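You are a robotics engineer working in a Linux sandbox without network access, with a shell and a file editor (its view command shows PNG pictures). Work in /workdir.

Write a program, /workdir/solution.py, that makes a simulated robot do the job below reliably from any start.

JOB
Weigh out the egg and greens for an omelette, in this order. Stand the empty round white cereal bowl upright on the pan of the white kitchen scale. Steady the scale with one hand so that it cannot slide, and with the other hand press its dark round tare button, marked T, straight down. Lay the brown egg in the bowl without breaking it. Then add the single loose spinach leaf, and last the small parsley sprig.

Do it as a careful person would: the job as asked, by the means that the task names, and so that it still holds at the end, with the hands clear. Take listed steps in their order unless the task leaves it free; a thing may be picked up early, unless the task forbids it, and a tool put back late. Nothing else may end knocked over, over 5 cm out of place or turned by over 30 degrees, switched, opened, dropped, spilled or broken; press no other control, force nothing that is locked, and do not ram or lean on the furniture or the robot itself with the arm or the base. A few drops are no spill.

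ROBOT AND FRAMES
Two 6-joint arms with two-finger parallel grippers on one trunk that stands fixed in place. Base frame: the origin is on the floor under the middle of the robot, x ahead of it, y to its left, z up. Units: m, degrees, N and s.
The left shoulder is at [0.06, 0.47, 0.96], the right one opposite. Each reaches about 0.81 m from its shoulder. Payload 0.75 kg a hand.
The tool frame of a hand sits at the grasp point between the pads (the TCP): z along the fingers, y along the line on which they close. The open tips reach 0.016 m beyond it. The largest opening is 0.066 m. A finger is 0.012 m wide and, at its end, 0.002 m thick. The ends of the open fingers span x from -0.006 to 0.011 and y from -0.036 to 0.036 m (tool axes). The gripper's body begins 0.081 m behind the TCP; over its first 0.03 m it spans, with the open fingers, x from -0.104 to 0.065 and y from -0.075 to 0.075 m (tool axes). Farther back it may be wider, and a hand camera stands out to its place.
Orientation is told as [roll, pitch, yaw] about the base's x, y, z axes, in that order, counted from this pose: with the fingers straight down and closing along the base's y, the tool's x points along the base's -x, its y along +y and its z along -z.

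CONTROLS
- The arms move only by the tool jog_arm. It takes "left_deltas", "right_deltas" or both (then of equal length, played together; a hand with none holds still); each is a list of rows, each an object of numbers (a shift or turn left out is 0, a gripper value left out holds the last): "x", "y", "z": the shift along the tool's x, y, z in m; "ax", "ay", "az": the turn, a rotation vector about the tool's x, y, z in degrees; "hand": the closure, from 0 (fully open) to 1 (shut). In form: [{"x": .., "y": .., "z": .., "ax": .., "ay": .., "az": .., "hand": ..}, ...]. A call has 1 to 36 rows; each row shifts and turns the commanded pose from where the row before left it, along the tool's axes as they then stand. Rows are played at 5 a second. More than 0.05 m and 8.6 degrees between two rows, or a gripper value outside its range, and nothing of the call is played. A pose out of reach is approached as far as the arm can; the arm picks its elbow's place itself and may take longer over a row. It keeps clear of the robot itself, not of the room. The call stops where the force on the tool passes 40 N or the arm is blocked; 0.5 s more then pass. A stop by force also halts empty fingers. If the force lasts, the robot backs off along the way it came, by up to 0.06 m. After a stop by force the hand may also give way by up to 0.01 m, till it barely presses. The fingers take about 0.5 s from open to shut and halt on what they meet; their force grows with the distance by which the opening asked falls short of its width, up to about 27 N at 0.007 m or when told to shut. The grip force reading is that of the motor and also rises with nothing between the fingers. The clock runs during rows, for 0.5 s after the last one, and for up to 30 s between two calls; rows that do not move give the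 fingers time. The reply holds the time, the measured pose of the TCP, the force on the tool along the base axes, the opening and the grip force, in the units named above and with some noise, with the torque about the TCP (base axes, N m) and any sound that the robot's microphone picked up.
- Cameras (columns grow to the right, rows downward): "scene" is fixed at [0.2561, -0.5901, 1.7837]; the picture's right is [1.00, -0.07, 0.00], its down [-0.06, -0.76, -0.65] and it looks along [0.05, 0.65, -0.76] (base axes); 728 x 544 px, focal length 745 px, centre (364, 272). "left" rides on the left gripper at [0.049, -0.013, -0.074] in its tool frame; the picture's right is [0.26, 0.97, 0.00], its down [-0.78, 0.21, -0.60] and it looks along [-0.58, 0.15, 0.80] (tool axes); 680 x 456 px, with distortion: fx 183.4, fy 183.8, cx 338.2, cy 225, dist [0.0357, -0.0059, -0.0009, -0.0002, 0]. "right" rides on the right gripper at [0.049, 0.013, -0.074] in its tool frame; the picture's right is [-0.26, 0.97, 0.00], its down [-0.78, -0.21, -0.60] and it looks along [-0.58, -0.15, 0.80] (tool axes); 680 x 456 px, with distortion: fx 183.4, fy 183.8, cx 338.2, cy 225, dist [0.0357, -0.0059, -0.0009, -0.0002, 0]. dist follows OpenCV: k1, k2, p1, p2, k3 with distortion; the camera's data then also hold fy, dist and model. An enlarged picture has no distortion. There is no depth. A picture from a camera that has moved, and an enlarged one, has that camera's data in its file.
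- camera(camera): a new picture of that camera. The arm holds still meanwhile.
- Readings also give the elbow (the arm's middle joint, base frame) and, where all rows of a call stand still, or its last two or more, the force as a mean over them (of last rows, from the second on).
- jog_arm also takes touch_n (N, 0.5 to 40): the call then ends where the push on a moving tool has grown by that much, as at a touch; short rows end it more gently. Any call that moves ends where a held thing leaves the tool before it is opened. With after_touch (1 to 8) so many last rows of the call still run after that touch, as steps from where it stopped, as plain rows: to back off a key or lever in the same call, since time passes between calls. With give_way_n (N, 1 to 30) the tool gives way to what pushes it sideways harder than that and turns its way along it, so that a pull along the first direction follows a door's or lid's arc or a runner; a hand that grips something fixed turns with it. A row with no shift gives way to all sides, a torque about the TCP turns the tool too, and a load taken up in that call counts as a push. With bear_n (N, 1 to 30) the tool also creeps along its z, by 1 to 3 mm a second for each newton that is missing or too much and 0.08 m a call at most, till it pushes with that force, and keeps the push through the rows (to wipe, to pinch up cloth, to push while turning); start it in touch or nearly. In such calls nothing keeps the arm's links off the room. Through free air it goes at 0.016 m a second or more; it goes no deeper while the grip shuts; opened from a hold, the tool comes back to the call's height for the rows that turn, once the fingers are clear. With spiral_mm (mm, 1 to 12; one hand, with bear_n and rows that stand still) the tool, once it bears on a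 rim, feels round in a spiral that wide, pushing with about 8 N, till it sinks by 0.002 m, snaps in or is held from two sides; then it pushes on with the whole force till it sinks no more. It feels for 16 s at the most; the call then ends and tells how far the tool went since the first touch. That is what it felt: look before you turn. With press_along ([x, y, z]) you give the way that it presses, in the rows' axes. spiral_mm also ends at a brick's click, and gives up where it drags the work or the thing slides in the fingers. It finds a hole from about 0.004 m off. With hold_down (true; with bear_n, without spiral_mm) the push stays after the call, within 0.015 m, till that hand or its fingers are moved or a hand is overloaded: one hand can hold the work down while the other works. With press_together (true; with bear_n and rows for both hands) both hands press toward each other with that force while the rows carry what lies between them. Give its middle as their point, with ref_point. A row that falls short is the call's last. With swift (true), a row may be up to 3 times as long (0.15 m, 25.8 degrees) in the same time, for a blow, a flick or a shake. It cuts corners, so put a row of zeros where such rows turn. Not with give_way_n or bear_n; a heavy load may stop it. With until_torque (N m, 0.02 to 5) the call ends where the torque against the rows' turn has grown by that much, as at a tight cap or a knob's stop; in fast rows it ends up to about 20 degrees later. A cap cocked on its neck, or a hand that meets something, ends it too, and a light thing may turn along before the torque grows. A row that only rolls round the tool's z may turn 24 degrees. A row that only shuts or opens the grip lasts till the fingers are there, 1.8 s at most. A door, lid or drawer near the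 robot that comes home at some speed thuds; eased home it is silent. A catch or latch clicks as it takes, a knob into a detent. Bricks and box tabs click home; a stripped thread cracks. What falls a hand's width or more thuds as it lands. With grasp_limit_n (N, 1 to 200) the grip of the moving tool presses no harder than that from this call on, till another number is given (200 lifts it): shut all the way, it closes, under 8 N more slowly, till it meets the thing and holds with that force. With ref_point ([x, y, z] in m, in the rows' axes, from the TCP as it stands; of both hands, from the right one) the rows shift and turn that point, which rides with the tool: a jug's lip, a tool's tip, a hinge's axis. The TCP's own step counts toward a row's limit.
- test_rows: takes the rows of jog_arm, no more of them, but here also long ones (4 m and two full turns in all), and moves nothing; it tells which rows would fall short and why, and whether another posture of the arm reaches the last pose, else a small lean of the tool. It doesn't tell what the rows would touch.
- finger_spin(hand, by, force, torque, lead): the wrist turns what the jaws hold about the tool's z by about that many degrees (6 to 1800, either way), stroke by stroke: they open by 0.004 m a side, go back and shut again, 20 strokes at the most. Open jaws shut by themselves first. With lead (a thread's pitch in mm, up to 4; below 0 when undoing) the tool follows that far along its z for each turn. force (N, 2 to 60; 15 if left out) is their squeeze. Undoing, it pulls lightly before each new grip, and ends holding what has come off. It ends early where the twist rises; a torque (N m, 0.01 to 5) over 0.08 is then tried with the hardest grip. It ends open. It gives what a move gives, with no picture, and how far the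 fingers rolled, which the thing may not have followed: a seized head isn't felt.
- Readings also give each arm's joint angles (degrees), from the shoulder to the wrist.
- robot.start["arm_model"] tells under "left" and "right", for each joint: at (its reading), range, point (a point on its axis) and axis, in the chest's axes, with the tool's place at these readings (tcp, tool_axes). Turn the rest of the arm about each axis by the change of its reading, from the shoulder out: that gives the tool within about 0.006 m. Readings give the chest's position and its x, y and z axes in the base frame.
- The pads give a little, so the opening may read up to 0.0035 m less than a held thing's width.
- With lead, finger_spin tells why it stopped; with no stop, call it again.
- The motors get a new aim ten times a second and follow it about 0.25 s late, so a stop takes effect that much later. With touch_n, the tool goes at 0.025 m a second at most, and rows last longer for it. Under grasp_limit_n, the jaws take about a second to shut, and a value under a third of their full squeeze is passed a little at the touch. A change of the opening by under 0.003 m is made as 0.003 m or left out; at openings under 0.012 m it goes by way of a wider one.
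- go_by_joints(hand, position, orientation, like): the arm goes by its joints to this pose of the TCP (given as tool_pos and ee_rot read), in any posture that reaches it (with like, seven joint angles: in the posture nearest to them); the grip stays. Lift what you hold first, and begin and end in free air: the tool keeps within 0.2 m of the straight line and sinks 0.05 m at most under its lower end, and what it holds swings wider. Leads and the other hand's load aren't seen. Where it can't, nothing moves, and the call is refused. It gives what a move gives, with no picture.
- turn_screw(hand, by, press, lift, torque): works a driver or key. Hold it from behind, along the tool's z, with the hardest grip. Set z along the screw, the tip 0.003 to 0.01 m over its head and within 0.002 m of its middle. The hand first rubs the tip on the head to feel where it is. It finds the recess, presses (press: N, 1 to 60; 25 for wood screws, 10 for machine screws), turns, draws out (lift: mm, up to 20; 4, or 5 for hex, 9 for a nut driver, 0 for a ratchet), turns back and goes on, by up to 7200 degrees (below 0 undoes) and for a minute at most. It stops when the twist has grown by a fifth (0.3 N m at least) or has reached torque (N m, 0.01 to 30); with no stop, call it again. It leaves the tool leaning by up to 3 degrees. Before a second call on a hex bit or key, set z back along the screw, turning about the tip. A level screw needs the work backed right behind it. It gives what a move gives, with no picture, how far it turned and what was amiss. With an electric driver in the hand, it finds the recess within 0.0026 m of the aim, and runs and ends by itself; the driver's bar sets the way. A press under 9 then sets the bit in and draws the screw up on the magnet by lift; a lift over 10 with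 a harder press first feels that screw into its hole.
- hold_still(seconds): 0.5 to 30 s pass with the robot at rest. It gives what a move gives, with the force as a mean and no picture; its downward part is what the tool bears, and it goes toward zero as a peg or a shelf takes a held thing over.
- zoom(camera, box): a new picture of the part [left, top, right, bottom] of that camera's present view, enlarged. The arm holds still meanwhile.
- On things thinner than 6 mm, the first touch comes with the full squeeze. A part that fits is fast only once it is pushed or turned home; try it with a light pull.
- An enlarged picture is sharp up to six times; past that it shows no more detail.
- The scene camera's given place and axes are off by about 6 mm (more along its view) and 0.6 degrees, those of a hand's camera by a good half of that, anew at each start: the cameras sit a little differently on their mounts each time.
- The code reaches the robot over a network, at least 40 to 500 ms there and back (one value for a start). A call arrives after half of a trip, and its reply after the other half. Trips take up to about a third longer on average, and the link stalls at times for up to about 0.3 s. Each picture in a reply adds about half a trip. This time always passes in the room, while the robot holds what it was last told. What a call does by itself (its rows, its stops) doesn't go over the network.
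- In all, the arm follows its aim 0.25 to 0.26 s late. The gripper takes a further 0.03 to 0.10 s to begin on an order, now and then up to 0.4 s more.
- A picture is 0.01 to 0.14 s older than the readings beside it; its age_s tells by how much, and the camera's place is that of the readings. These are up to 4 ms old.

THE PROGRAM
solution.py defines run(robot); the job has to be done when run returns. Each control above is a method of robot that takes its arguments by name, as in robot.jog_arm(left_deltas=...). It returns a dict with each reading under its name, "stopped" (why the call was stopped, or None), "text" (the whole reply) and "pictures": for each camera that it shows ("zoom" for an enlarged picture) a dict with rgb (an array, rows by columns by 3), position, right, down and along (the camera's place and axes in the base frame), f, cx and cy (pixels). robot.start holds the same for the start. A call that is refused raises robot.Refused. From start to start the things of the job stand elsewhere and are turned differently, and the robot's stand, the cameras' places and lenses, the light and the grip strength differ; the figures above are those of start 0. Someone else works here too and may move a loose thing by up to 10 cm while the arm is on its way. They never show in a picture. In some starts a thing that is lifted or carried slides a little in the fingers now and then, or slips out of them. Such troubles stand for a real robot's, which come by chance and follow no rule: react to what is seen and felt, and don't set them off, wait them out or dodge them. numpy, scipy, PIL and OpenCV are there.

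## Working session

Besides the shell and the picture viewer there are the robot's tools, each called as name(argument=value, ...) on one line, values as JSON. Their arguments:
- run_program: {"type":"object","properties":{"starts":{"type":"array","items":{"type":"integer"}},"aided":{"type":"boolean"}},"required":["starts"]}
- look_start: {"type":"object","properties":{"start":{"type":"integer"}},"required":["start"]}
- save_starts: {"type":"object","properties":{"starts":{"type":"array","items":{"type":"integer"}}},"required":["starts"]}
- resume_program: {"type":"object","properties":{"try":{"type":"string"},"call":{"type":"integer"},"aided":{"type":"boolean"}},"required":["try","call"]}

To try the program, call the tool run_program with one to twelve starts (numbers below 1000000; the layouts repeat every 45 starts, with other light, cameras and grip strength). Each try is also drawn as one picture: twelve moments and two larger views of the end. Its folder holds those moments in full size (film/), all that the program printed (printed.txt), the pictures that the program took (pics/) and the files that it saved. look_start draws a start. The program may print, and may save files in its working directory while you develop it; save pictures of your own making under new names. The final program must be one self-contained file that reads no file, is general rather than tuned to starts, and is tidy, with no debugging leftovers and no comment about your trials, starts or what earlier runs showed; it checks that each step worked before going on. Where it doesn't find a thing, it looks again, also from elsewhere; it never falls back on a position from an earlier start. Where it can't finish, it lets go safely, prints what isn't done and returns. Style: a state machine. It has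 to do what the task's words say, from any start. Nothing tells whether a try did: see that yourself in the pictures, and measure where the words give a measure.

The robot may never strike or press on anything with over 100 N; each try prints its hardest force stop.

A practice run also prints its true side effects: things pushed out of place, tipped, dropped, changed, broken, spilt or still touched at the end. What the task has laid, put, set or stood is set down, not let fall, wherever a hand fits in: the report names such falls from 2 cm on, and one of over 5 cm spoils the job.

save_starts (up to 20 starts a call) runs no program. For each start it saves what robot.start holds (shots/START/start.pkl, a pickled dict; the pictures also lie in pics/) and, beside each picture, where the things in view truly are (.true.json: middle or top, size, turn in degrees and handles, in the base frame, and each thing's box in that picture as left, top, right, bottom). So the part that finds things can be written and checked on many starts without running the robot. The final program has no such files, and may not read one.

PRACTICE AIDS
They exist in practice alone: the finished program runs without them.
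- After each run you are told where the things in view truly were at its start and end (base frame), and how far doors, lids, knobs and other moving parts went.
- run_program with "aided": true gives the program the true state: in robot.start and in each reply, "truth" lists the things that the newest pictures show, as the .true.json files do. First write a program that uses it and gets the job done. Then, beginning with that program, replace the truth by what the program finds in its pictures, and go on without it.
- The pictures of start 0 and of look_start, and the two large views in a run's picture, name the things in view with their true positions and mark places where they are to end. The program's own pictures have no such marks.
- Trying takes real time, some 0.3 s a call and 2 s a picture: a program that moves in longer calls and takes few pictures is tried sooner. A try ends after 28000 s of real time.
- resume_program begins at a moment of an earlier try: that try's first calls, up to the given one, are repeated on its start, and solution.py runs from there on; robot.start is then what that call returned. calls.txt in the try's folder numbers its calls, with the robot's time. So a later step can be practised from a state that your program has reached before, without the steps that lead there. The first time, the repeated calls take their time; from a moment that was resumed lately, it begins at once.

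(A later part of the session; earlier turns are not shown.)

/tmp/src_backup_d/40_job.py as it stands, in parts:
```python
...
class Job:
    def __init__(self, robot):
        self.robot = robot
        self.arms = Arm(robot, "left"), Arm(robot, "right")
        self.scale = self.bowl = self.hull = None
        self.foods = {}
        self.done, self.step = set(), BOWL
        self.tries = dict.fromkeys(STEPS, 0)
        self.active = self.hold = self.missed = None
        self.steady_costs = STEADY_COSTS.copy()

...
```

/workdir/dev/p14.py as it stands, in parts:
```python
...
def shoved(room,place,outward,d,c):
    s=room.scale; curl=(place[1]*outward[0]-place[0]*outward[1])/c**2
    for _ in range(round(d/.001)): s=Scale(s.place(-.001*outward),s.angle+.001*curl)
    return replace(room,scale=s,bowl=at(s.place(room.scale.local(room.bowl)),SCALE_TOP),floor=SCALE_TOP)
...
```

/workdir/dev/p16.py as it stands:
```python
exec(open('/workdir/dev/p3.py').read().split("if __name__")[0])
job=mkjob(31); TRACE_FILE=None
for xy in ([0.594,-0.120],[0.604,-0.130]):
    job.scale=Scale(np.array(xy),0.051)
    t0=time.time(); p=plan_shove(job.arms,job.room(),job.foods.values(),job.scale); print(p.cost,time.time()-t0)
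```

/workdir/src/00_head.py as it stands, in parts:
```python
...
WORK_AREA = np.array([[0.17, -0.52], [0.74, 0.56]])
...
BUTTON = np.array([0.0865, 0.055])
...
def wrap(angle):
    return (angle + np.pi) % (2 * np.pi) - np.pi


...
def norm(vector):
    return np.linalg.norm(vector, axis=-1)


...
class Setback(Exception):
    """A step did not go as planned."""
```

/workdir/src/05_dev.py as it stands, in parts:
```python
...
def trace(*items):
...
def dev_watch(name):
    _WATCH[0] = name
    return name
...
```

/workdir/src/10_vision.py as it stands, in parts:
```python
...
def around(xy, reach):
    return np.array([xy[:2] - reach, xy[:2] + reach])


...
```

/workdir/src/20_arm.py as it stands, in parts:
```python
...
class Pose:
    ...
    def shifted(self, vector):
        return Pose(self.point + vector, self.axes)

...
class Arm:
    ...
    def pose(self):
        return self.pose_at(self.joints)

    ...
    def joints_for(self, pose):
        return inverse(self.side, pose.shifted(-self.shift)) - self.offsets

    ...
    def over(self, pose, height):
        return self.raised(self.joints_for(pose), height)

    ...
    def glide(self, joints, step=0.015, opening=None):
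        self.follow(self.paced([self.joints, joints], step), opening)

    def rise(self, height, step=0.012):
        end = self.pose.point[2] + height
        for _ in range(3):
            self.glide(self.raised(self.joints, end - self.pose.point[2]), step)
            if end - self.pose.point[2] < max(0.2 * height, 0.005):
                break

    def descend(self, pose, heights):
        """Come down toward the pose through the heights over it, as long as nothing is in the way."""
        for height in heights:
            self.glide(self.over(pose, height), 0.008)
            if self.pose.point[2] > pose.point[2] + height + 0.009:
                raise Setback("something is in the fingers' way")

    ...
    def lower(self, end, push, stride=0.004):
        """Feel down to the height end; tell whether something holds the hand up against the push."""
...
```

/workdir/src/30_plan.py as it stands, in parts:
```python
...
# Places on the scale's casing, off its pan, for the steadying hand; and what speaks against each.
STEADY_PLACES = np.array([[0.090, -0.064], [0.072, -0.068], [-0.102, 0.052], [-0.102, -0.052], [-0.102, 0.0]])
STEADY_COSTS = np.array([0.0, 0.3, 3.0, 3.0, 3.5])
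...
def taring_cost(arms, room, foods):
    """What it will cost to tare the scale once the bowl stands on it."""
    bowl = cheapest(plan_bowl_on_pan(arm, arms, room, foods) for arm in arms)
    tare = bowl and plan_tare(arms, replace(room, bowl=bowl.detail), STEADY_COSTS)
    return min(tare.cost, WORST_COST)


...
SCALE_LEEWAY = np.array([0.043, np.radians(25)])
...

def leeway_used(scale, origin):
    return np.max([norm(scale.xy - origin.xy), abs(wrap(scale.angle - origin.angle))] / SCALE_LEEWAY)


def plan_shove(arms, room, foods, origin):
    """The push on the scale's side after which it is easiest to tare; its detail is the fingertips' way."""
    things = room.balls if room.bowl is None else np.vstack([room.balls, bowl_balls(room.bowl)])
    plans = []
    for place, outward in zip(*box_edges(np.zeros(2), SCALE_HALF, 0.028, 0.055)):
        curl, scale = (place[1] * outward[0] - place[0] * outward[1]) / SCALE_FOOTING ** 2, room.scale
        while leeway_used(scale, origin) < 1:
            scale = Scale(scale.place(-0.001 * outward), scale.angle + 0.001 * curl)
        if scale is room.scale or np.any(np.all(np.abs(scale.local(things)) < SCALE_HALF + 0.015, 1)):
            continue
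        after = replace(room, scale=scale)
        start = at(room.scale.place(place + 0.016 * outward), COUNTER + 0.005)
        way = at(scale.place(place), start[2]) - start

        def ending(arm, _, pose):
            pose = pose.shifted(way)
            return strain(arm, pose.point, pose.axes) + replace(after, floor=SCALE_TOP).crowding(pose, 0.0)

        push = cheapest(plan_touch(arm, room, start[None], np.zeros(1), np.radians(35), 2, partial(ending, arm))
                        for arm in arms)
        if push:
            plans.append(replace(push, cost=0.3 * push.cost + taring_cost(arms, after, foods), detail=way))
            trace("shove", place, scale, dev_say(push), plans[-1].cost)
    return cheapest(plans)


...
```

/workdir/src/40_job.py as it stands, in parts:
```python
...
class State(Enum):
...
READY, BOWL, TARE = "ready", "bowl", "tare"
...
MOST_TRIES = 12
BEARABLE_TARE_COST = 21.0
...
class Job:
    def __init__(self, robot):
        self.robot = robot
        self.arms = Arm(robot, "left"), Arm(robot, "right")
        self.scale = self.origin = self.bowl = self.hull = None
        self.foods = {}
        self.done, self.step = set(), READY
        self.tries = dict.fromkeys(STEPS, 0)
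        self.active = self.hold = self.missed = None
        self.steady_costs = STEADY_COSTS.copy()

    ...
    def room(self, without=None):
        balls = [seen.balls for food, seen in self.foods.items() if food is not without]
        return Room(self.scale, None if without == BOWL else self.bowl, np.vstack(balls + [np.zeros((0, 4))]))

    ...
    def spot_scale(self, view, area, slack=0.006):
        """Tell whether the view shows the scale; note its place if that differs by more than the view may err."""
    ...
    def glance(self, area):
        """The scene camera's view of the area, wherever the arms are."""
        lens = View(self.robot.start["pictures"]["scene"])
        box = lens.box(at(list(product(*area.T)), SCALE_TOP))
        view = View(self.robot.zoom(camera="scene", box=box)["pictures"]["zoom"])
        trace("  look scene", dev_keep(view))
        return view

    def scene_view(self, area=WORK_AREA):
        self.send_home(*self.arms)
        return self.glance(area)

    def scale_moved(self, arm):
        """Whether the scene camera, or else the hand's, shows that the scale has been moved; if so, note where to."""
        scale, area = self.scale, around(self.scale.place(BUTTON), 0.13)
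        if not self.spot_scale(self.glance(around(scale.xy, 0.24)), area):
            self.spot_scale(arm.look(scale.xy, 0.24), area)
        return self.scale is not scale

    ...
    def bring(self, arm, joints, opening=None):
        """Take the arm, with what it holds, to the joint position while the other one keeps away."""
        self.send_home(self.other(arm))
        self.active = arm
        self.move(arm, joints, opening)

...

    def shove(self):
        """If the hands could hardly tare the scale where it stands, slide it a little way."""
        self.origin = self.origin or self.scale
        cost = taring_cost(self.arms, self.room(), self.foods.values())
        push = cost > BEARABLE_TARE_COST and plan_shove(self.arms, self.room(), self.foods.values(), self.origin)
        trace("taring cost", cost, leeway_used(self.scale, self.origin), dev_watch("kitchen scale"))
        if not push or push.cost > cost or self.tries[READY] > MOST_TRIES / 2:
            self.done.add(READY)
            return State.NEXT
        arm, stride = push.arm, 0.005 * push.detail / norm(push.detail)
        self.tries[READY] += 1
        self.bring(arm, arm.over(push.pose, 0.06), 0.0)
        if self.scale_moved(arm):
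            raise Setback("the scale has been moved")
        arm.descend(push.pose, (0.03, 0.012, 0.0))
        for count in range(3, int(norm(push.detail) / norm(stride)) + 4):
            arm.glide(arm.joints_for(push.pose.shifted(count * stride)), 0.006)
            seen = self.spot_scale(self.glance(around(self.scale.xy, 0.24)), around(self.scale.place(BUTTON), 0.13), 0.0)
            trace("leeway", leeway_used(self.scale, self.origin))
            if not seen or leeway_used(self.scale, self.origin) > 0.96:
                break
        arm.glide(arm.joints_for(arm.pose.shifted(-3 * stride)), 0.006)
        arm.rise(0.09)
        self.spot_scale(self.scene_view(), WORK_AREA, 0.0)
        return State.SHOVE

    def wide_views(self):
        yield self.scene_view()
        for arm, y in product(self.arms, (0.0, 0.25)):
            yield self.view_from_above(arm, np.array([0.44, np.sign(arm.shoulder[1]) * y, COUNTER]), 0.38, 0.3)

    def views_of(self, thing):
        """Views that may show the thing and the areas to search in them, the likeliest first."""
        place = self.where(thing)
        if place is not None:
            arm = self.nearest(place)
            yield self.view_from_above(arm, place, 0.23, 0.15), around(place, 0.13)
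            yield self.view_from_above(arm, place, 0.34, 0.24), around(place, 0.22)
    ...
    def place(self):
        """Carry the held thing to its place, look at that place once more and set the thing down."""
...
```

View /tmp/m.png

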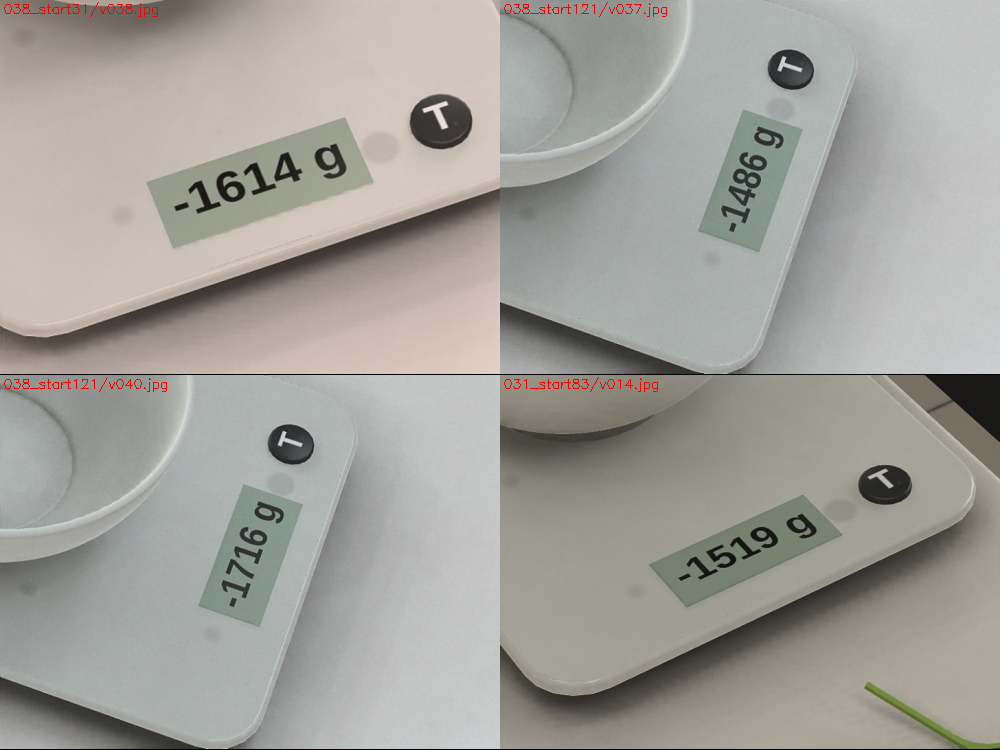

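```bash
cd /workdir && grep -H "^tare" runs/0[23]*/log.txt | awk '{print $NF}' | sort | uniq -c; grep -H "^tare" runs/0[23]*/log.txt | awk '$NF>=2' | cut -c1-220; python3 - <<'E'
import json,glob
f=sorted(glob.glob('/workdir/shots/31/pics/*scene*.true.json')+glob.glob('/workdir/shots/31/*scene*.true.json'))
print(f)
d=json.load(open(f[0]))
for t in (d if isinstance(d,list) else d.get('things',d)):
    if 'scale' in str(t).lower() or 'pan' in str(t).lower(): print(t)
E
```

```text
     31 0
     57 1
     22 2
     11 3
     46 detail=None)
runs/020_start13/log.txt:tare left cost 4.0 lean 4 L 0.562 roll 4 at [0.4093 0.0487 0.9374] open 0.000  right cost 3.7 lean 24 L 0.442 roll -109 at [ 0.4024 -0.1366  0.9348] open 0.000 2
runs/020_start16/log.txt:tare left cost 3.7 lean 0 L 0.539 roll -26 at [0.4877 0.1935 0.937 ] open 0.000  right cost 3.6 lean 24 L 0.550 roll -54 at [0.4247 0.0161 0.9348] open 0.000 2
runs/020_start18/log.txt:tare left cost 4.7 lean 0 L 0.511 roll 1 at [0.4219 0.1561 0.937 ] open 0.000  right cost 4.7 lean 32 L 0.540 roll -115 at [ 0.4661 -0.0263  0.9346] open 0.000 2
runs/022_start23/log.txt:tare right cost 11.8 lean 24 L 0.582 roll -144 at [ 0.5495 -0.0605  0.9368] open 0.000  left cost 4.1 lean 32 L 0.493 roll 103 at [ 0.3607 -0.0069  0.9346] open 0.000 2
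runs/022_start26/log.txt:tare right cost 7.1 lean 28 L 0.565 roll 8 at [ 0.6055 -0.1493  0.9389] open 0.000  left cost 3.8 lean 24 L 0.551 roll -86 at [0.4843 0.0398 0.9348] open 0.000 3
runs/025_start25/log.txt:tare left cost 5.2 lean 16 L 0.569 roll 57 at [0.4544 0.0207 0.9377] open 0.000  right cost 3.7 lean 24 L 0.465 roll 52 at [ 0.4808 -0.1684  0.9348] open 0.000 2
runs/025_start32/log.txt:tare left cost 6.1 lean 24 L 0.582 roll -3 at [ 0.4384 -0.0463  0.9391] open 0.000  right cost 3.7 lean 24 L 0.435 roll -56 at [ 0.4571 -0.2316  0.9361] open 0.000 2
runs/025_start38/log.txt:tare left cost 3.8 lean 4 L 0.546 roll -2 at [0.3234 0.009  0.9374] open 0.000  right cost 3.7 lean 24 L 0.357 roll 98 at [ 0.3261 -0.1819  0.9348] open 0.000 2
runs/025_start38/log.txt:tare left cost 4.4 lean 4 L 0.546 roll -2 at [0.3234 0.009  0.9374] open 0.000  right cost 4.3 lean 32 L 0.430 roll -18 at [ 0.435  -0.1794  0.9346] open 0.000 3
runs/025_start40/log.txt:tare left cost 3.8 lean 4 L 0.564 roll 2 at [0.4202 0.0553 0.9374] open 0.000  right cost 3.7 lean 24 L 0.447 roll -110 at [ 0.4044 -0.1299  0.9348] open 0.000 2
runs/026_start40/log.txt:tare left cost 3.8 lean 4 L 0.564 roll 2 at [0.4202 0.0553 0.9374] open 0.000  right cost 3.7 lean 24 L 0.447 roll -110 at [ 0.4044 -0.1299  0.9348] open 0.000 2
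runs/026_start44/log.txt:tare left cost 8.1 lean 28 L 0.577 roll 77 at [0.5697 0.0733 0.9377] open 0.000  right cost 4.1 lean 32 L 0.562 roll 8 at [0.3875 0.0413 0.9346] open 0.000 2
runs/027_start3/log.txt:tare right cost 5.2 lean 20 L 0.546 roll 12 at [ 0.5132 -0.0996  0.9387] open 0.000  left cost 3.5 lean 24 L 0.461 roll 19 at [0.3972 0.0849 0.9361] open 0.000 3
runs/028_start58/log.txt:tare left cost 5.8 lean 8 L 0.560 roll 1 at [0.428  0.0492 0.9379] open 0.000  right cost 5.5 lean 40 L 0.409 roll -134 at [ 0.4186 -0.1397  0.934 ] open 0.000 2
runs/028_start61/log.txt:tare left cost 3.9 lean 4 L 0.536 roll -40 at [0.4889 0.1776 0.9373] open 0.000  right cost 3.7 lean 24 L 0.546 roll 105 at [ 0.4292 -0.01    0.9348] open 0.000 2
runs/028_start63/log.txt:tare left cost 5.5 lean 0 L 0.516 roll 1 at [0.4202 0.1464 0.937 ] open 0.000  right cost 5.5 lean 40 L 0.482 roll 39 at [ 0.4695 -0.0424  0.934 ] open 0.000 2
runs/030_start68/log.txt:tare right cost 13.8 lean 28 L 0.558 roll -134 at [ 0.5329 -0.0749  0.9359] open 0.000  left cost 8.9 lean 56 L 0.542 roll -25 at [ 0.3158 -0.1263  0.9319] open 0.000 3
runs/030_start70/log.txt:tare left cost 5.5 lean 16 L 0.556 roll 57 at [0.444  0.0296 0.9377] open 0.000  right cost 4.0 lean 32 L 0.432 roll 45 at [ 0.4681 -0.1612  0.9346] open 0.000 2
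runs/030_start71/log.txt:tare right cost 6.9 lean 28 L 0.562 roll 8 at [ 0.5987 -0.1437  0.9389] open 0.000  left cost 3.7 lean 24 L 0.544 roll 13 at [0.4763 0.0376 0.9361] open 0.000 3
runs/030_start76/log.txt:tare none inf Choice(cost=inf, arm=None, pose=None, opening=0.0, detail=None)
runs/030_start76/log.txt:tare none inf Choice(cost=inf, arm=None, pose=None, opening=0.0, detail=None)
runs/030_start76/log.txt:tare none inf Choice(cost=inf, arm=None, pose=None, opening=0.0, detail=None)
runs/030_start76/log.txt:tare none inf Choice(cost=inf, arm=None, pose=None, opening=0.0, detail=None)
runs/030_start76/log.txt:tare none inf Choice(cost=inf, arm=None, pose=None, opening=0.0, detail=None)
runs/030_start76/log.txt:tare none inf Choice(cost=inf, arm=None, pose=None, opening=0.0, detail=None)
runs/030_start76/log.txt:tare none inf Choice(cost=inf, arm=None, pose=None, opening=0.0, detail=None)
runs/030_start76/log.txt:tare none inf Choice(cost=inf, arm=None, pose=None, opening=0.0, detail=None)
runs/030_start76/log.txt:tare none inf Choice(cost=inf, arm=None, pose=None, opening=0.0, detail=None)
runs/030_start76/log.txt:tare none inf Choice(cost=inf, arm=None, pose=None, opening=0.0, detail=None)
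runs/030_start76/log.txt:tare none inf Choice(cost=inf, arm=None, pose=None, opening=0.0, detail=None)
runs/030_start76/log.txt:tare none inf Choice(cost=inf, arm=None, pose=None, opening=0.0, detail=None)
runs/030_start77/log.txt:tare left cost 6.4 lean 20 L 0.567 roll -91 at [ 0.4169 -0.0255  0.9365] open 0.000  right cost 4.1 lean 24 L 0.421 roll -118 at [ 0.4315 -0.2174  0.9348] open 0.000 2
runs/031_start83/log.txt:tare left cost 4.0 lean 4 L 0.564 roll -0 at [ 0.3216 -0.0131  0.9374] open 0.000  right cost 4.0 lean 24 L 0.350 roll -118 at [ 0.3191 -0.198   0.9348] open 0.000 2
runs/031_start83/log.txt:tare left cost 4.2 lean 4 L 0.564 roll -0 at [ 0.3216 -0.0131  0.9374] open 0.000  right cost 4.2 lean 32 L 0.420 roll -16 at [ 0.4352 -0.2004  0.9346] open 0.000 3
runs/031_start85/log.txt:tare left cost 3.8 lean 4 L 0.562 roll 4 at [0.4084 0.0472 0.9374] open 0.000  right cost 3.7 lean 24 L 0.435 roll -110 at [ 0.3938 -0.138   0.9348] open 0.000 2
runs/031_start89/log.txt:tare left cost 7.9 lean 28 L 0.568 roll 79 at [0.5556 0.0694 0.9377] open 0.000  right cost 4.1 lean 32 L 0.552 roll 8 at [0.3735 0.0364 0.9346] open 0.000 2
runs/032_start115/log.txt:tare left cost 5.7 lean 16 L 0.573 roll -63 at [0.4735 0.0317 0.9377] open 0.000  right cost 4.2 lean 32 L 0.567 roll 6 at [ 0.5955 -0.1571  0.9346] open 0.000 3
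runs/032_start116/log.txt:tare right cost 6.7 lean 24 L 0.561 roll -91 at [ 0.5875 -0.1451  0.9363] open 0.000  left cost 3.8 lean 24 L 0.543 roll -86 at [0.4735 0.0415 0.9348] open 0.000 3
runs/032_start134/log.txt:tare left cost 7.9 lean 28 L 0.567 roll 77 at [0.5609 0.078  0.9377] open 0.000  right cost 4.1 lean 32 L 0.563 roll 7 at [0.3784 0.0468 0.9346] open 0.000 2
runs/035_start31/log.txt:tare none inf Choice(cost=inf, arm=None, pose=None, opening=0.0, detail=None)
runs/035_start31/log.txt:tare none inf Choice(cost=inf, arm=None, pose=None, opening=0.0, detail=None)
runs/035_start31/log.txt:tare none inf Choice(cost=inf, arm=None, pose=None, opening=0.0, detail=None)
runs/035_start31/log.txt:tare none inf Choice(cost=inf, arm=None, pose=None, opening=0.0, detail=None)
runs/035_start31/log.txt:tare none inf Choice(cost=inf, arm=None, pose=None, opening=0.0, detail=None)
runs/035_start31/log.txt:tare none inf Choice(cost=inf, arm=None, pose=None, opening=0.0, detail=None)
runs/035_start31/log.txt:tare none inf Choice(cost=inf, arm=None, pose=None, opening=0.0, detail=None)
runs/035_start31/log.txt:tare none inf Choice(cost=inf, arm=None, pose=None, opening=0.0, detail=None)
runs/035_start31/log.txt:tare none inf Choice(cost=inf, arm=None, pose=None, opening=0.0, detail=None)
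runs/035_start31/log.txt:tare none inf Choice(cost=inf, arm=None, pose=None, opening=0.0, detail=None)
runs/035_start31/log.txt:tare none inf Choice(cost=inf, arm=None, pose=None, opening=0.0, detail=None)
runs/035_start31/log.txt:tare none inf Choice(cost=inf, arm=None, pose=None, opening=0.0, detail=None)
runs/035_start76/log.txt:tare none inf Choice(cost=inf, arm=None, pose=None, opening=0.0, detail=None)
runs/035_start76/log.txt:tare none inf Choice(cost=inf, arm=None, pose=None, opening=0.0, detail=None)
runs/035_start76/log.txt:tare none inf Choice(cost=inf, arm=None, pose=None, opening=0.0, detail=None)
runs/035_start76/log.txt:tare none inf Choice(cost=inf, arm=None, pose=None, opening=0.0, detail=None)
runs/035_start76/log.txt:tare none inf Choice(cost=inf, arm=None, pose=None, opening=0.0, detail=None)
runs/035_start76/log.txt:tare none inf Choice(cost=inf, arm=None, pose=None, opening=0.0, detail=None)
runs/035_start76/log.txt:tare none inf Choice(cost=inf, arm=None, pose=None, opening=0.0, detail=None)
runs/035_start76/log.txt:tare none inf Choice(cost=inf, arm=None, pose=None, opening=0.0, detail=None)
runs/035_start76/log.txt:tare none inf Choice(cost=inf, arm=None, pose=None, opening=0.0, detail=None)
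runs/035_start76/log.txt:tare none inf Choice(cost=inf, arm=None, pose=None, opening=0.0, detail=None)
runs/035_start76/log.txt:tare none inf Choice(cost=inf, arm=None, pose=None, opening=0.0, detail=None)
runs/035_start76/log.txt:tare none inf Choice(cost=inf, arm=None, pose=None, opening=0.0, detail=None)
runs/036_start31/log.txt:tare none inf Choice(cost=inf, arm=None, pose=None, opening=0.0, detail=None)
runs/037_start31/log.txt:tare none inf Choice(cost=inf, arm=None, pose=None, opening=0.0, detail=None)
runs/037_start31/log.txt:tare none inf Choice(cost=inf, arm=None, pose=None, opening=0.0, detail=None)
runs/037_start31/log.txt:tare none inf Choice(cost=inf, arm=None, pose=None, opening=0.0, detail=None)
runs/037_start76/log.txt:tare left cost 14.4 lean 48 L 0.568 roll -92 at [0.5948 0.0079 0.9332] open 0.000  right cost 4.2 lean 32 L 0.432 roll 59 at [ 0.4937 -0.1964  0.9346] open 0.000 3
runs/038_start121/log.txt:tare left cost 16.1 lean 52 L 0.574 roll -60 at [0.6219 0.0153 0.9355] open 0.000  right cost 4.0 lean 32 L 0.476 roll -34 at [ 0.4486 -0.0738  0.9346] open 0.000 2
runs/038_start121/log.txt:tare left cost 16.1 lean 52 L 0.574 roll -60 at [0.6219 0.0153 0.9355] open 0.000  right cost 4.1 lean 32 L 0.445 roll 65 at [ 0.4989 -0.1791  0.9346] open 0.000 3
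runs/038_start121/log.txt:tare left cost 18.1 lean 52 L 0.574 roll -60 at [0.6219 0.0153 0.9355] open 0.000  right cost 6.0 lean 32 L 0.476 roll -34 at [ 0.4486 -0.0738  0.9346] open 0.000 2
runs/038_start166/log.txt:tare none inf Choice(cost=inf, arm=None, pose=None, opening=0.0, detail=None)
runs/038_start166/log.txt:tare none inf Choice(cost=inf, arm=None, pose=None, opening=0.0, detail=None)
runs/038_start166/log.txt:tare none inf Choice(cost=inf, arm=None, pose=None, opening=0.0, detail=None)
runs/038_start31/log.txt:tare left cost 16.3 lean 52 L 0.588 roll 28 at [ 0.6272 -0.001   0.9373] open 0.000  right cost 4.2 lean 32 L 0.476 roll -33 at [ 0.46   -0.0844  0.9346] open 0.000 2
runs/038_start31/log.txt:tare left cost 16.5 lean 52 L 0.588 roll 28 at [ 0.6272 -0.001   0.9373] open 0.000  right cost 4.5 lean 32 L 0.450 roll 65 at [ 0.5115 -0.1892  0.9346] open 0.000 3
runs/038_start76/log.txt:tare none inf Choice(cost=inf, arm=None, pose=None, opening=0.0, detail=None)
runs/038_start76/log.txt:tare none inf Choice(cost=inf, arm=None, pose=None, opening=0.0, detail=None)
runs/038_start76/log.txt:tare none inf Choice(cost=inf, arm=None, pose=None, opening=0.0, detail=None)
['/workdir/shots/31/pics/000_scene.true.json']
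{'name': 'kitchen scale pan', 'top': [0.576, -0.121, 0.918], 'size': [0.146, 0.14], 'yaw': 93.0}
{'name': 'kitchen scale', 'centre': [0.594, -0.12, 0.909], 'size': [0.17, 0.22, 0.018], 'yaw': 93.0, 'tilt': 0, 'foot_top_z': [0.9, 0.918], 'box': [208, 334, 319, 441]}
{'name': 'kitchen scale tare button', 'centre': [0.677, -0.06, 0.919], 'handles': [[0.677, -0.06, 0.921]], 'moves': 'slides', 'axis': [0.0, 0.0, -1.0], 'now': -0.0, 'shut_open': [0.0, 0.002], 'box': [289, 421, 300, 431]}
```

```bash
cd /workdir && cat > dev/rear.py <<'E'
import re,glob,sys,numpy as np
rows=[]
for f in sorted(glob.glob('/workdir/runs/%s*/log.txt'%sys.argv[1])):
    ang=None;idx=None;off=None
    L=open(f).read().splitlines()
    for i,l in enumerate(L):
        m=re.match(r'scale \(Scale\(.*angle=(?:np.float64\()?([-0-9.e]+)',l)
        if m: ang=float(m.group(1))
        if l.startswith('tare') and l.split()[-1].isdigit(): idx=int(l.split()[-1]); tl=l
        if l.startswith('steady [') and idx is not None and idx>=2:
            o=np.array([float(x) for x in l[8:-1].split()])
            bad=''
            for k in L[i:]:
                if k.startswith('====='): break
                if 'SETBACK' in k: bad=k
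            print(f.split('/')[-2],idx,'du %.1f dz %.1f'%(o[0]*np.cos(ang)+o[1]*np.sin(ang),o[2]),re.findall(r'lean (\d+)',tl)[1],bad)
E
python3 dev/rear.py 0[23]
```

```text
020_start13 2 du -0.9 dz 0.2 24 
020_start16 2 du 3.0 dz 0.7 24 
020_start18 2 du -0.4 dz -1.2 32 
022_start23 2 du 0.5 dz 0.5 32 
022_start26 3 du 0.6 dz 1.2 24 
025_start25 2 du 1.0 dz 0.8 24 
025_start32 2 du 1.0 dz 1.0 24 
025_start38 2 du 2.4 dz 2.1 24 SETBACK the scale does not show zero
025_start38 3 du 0.5 dz 2.6 32 
025_start40 2 du 0.6 dz 0.4 24 
026_start40 2 du 1.7 dz 0.4 24 
026_start44 2 du 1.8 dz 0.5 32 
027_start3 3 du 2.8 dz -1.2 24 
028_start58 2 du 0.3 dz 0.0 40 
028_start61 2 du -1.0 dz 0.9 24 
028_start63 2 du 0.9 dz -0.9 40 
030_start68 3 du -0.3 dz -0.1 56 
030_start70 2 du 1.1 dz 1.1 32 
030_start71 3 du 0.9 dz 0.3 24 
030_start77 2 du 2.3 dz -0.0 24 
031_start83 2 du 2.8 dz 2.0 24 SETBACK the scale does not show zero
031_start83 3 du 0.8 dz 2.4 32 
031_start85 2 du 2.2 dz 1.7 24 
031_start89 2 du 0.7 dz 2.0 32 
032_start115 3 du 0.4 dz 0.7 32 
032_start116 3 du 0.3 dz 1.2 24 
032_start134 2 du 0.6 dz 0.2 32 
037_start76 3 du 0.3 dz 2.0 32 
038_start121 2 du 3.7 dz 1.5 32 SETBACK the scale does not show zero
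038_start121 3 du 2.8 dz 1.6 32 SETBACK the scale does not show zero
038_start121 2 du 0.4 dz 1.2 32 
038_start31 2 du 3.3 dz 1.5 32 SETBACK the scale does not show zero
038_start31 3 du -2.4 dz 1.2 32 
```

```bash
cd /workdir && cp -r src /tmp/src_backup_e && python3 - <<'E'
import re
p='src/30_plan.py';t=open(p).read()
t=t.replace("[-0.102, 0.052], [-0.102, -0.052], [-0.102, 0.0]","[-0.105, 0.052], [-0.105, -0.052], [-0.105, 0.0]")
t=t.replace('''def leeway_used(scale, origin):
    return np.max([norm(scale.xy - origin.xy), abs(wrap(scale.angle - origin.angle))] / SCALE_LEEWAY)
''','''def displacement(before, after):
    return np.r_[after.xy - before.xy, wrap(after.angle - before.angle)]


def leeway_used(shoved):
    return np.max([norm(shoved[:2]), abs(shoved[2])] / SCALE_LEEWAY)
''')
t=t.replace("def plan_shove(arms, room, foods, origin):","def plan_shove(arms, room, foods, shoved):")
t=t.replace("while leeway_used(scale, origin) < 1:","while leeway_used(shoved + displacement(room.scale, scale)) < 1:")
open(p,'w').write(t)
p='src/40_job.py';t=open(p).read()
a=t.index("    def shove(self):");b=t.index("    def wide_views(self):")
t=t[:a]+'''    def shove(self):
        """If the hands could hardly tare the scale where it stands, slide it a little way."""
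        if self.tries[READY]:
            self.track_scale(self.scene_view(), WORK_AREA)
        cost = taring_cost(self.arms, self.room(), self.foods.values())
        push = cost > BEARABLE_TARE_COST and plan_shove(self.arms, self.room(), self.foods.values(), self.shoved)
        trace("taring cost", cost, self.shoved, dev_watch("kitchen scale"))
        if not push or push.cost > cost or self.tries[READY] > MOST_TRIES / 2:
            self.done.add(READY)
            return State.NEXT
        arm, stride = push.arm, 0.005 * push.detail / norm(push.detail)
        self.tries[READY] += 1
        self.bring(arm, arm.over(push.pose, 0.06), 0.0)
        for heights in ((0.035,), (0.012, 0.0)):
            if self.scale_moved(arm):
                raise Setback("the scale has been moved")
            arm.descend(push.pose, heights)
        for count in range(3, int(norm(push.detail) / norm(stride)) + 4):
            arm.glide(arm.joints_for(push.pose.shifted(count * stride)), 0.006)
            tracked = self.track_scale(self.glance(around(self.scale.xy, 0.24)), around(self.scale.place(BUTTON), 0.13))
            trace("leeway", leeway_used(self.shoved))
            if not tracked or leeway_used(self.shoved) > 0.96:
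                break
        arm.glide(arm.joints_for(arm.pose.shifted(-3 * stride)), 0.006)
        arm.rise(0.09)
        return State.SHOVE

    def track_scale(self, view, area):
        """Add up how far the hand has slid the scale; tell whether the view shows it where that may have taken it."""
        before = self.scale
        seen = self.spot_scale(view, area, 0.0)
        way = displacement(before, self.scale)
        tracked = seen and leeway_used(way) < 0.5
        self.shoved += tracked * way
        return tracked

'''+t[b:]
t=t.replace("self.scale = self.origin = self.bowl = self.hull = None","self.scale = self.bowl = self.hull = None\n        self.shoved = np.zeros(3)")
open(p,'w').write(t)
E
grep -n "origin" src/*.py dev/p16.py; grep -n "^leeway" runs/038_start31/log.txt runs/038_start121/log.txt; python3 build.py
```

```text
src/00_head.py:139:    """The origin and points on circles about it."""
src/10_vision.py:65:        self.origin = np.array(area[0], float)
src/10_vision.py:104:        return sample(image.astype(np.float32), (np.asarray(xy) - self.origin) / self.step, outside)
runs/038_start31/log.txt:66:leeway 0.0241
runs/038_start31/log.txt:71:leeway 0.0315
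runs/038_start31/log.txt:76:leeway 0.0917
runs/038_start31/log.txt:81:leeway 0.1850
runs/038_start31/log.txt:86:leeway 0.2749
runs/038_start31/log.txt:91:leeway 0.3212
runs/038_start31/log.txt:96:leeway 0.3817
runs/038_start31/log.txt:101:leeway 0.4444
runs/038_start31/log.txt:106:leeway 0.5198
runs/038_start31/log.txt:111:leeway 0.5756
runs/038_start31/log.txt:116:leeway 0.6397
runs/038_start31/log.txt:121:leeway 0.7079
runs/038_start31/log.txt:126:leeway 0.7488
runs/038_start31/log.txt:131:leeway 0.7955
runs/038_start31/log.txt:136:leeway 0.8566
runs/038_start31/log.txt:141:leeway 0.9289
runs/038_start31/log.txt:146:leeway 0.9688
runs/038_start121/log.txt:68:leeway 0.0151
runs/038_start121/log.txt:73:leeway 0.0408
runs/038_start121/log.txt:78:leeway 0.1142
runs/038_start121/log.txt:83:leeway 0.1862
runs/038_start121/log.txt:88:leeway 0.3128
runs/038_start121/log.txt:93:leeway 0.4008
runs/038_start121/log.txt:98:leeway 0.4199
runs/038_start121/log.txt:103:leeway 0.4549
runs/038_start121/log.txt:108:leeway 0.5159
runs/038_start121/log.txt:113:leeway 0.6060
runs/038_start121/log.txt:118:leeway 0.6862
runs/038_start121/log.txt:123:leeway 0.7245
runs/038_start121/log.txt:128:leeway 0.7864
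runs/038_start121/log.txt:133:leeway 0.8653
runs/038_start121/log.txt:138:leeway 0.9338
runs/038_start121/log.txt:143:leeway 0.9672
built 2027 lines
```

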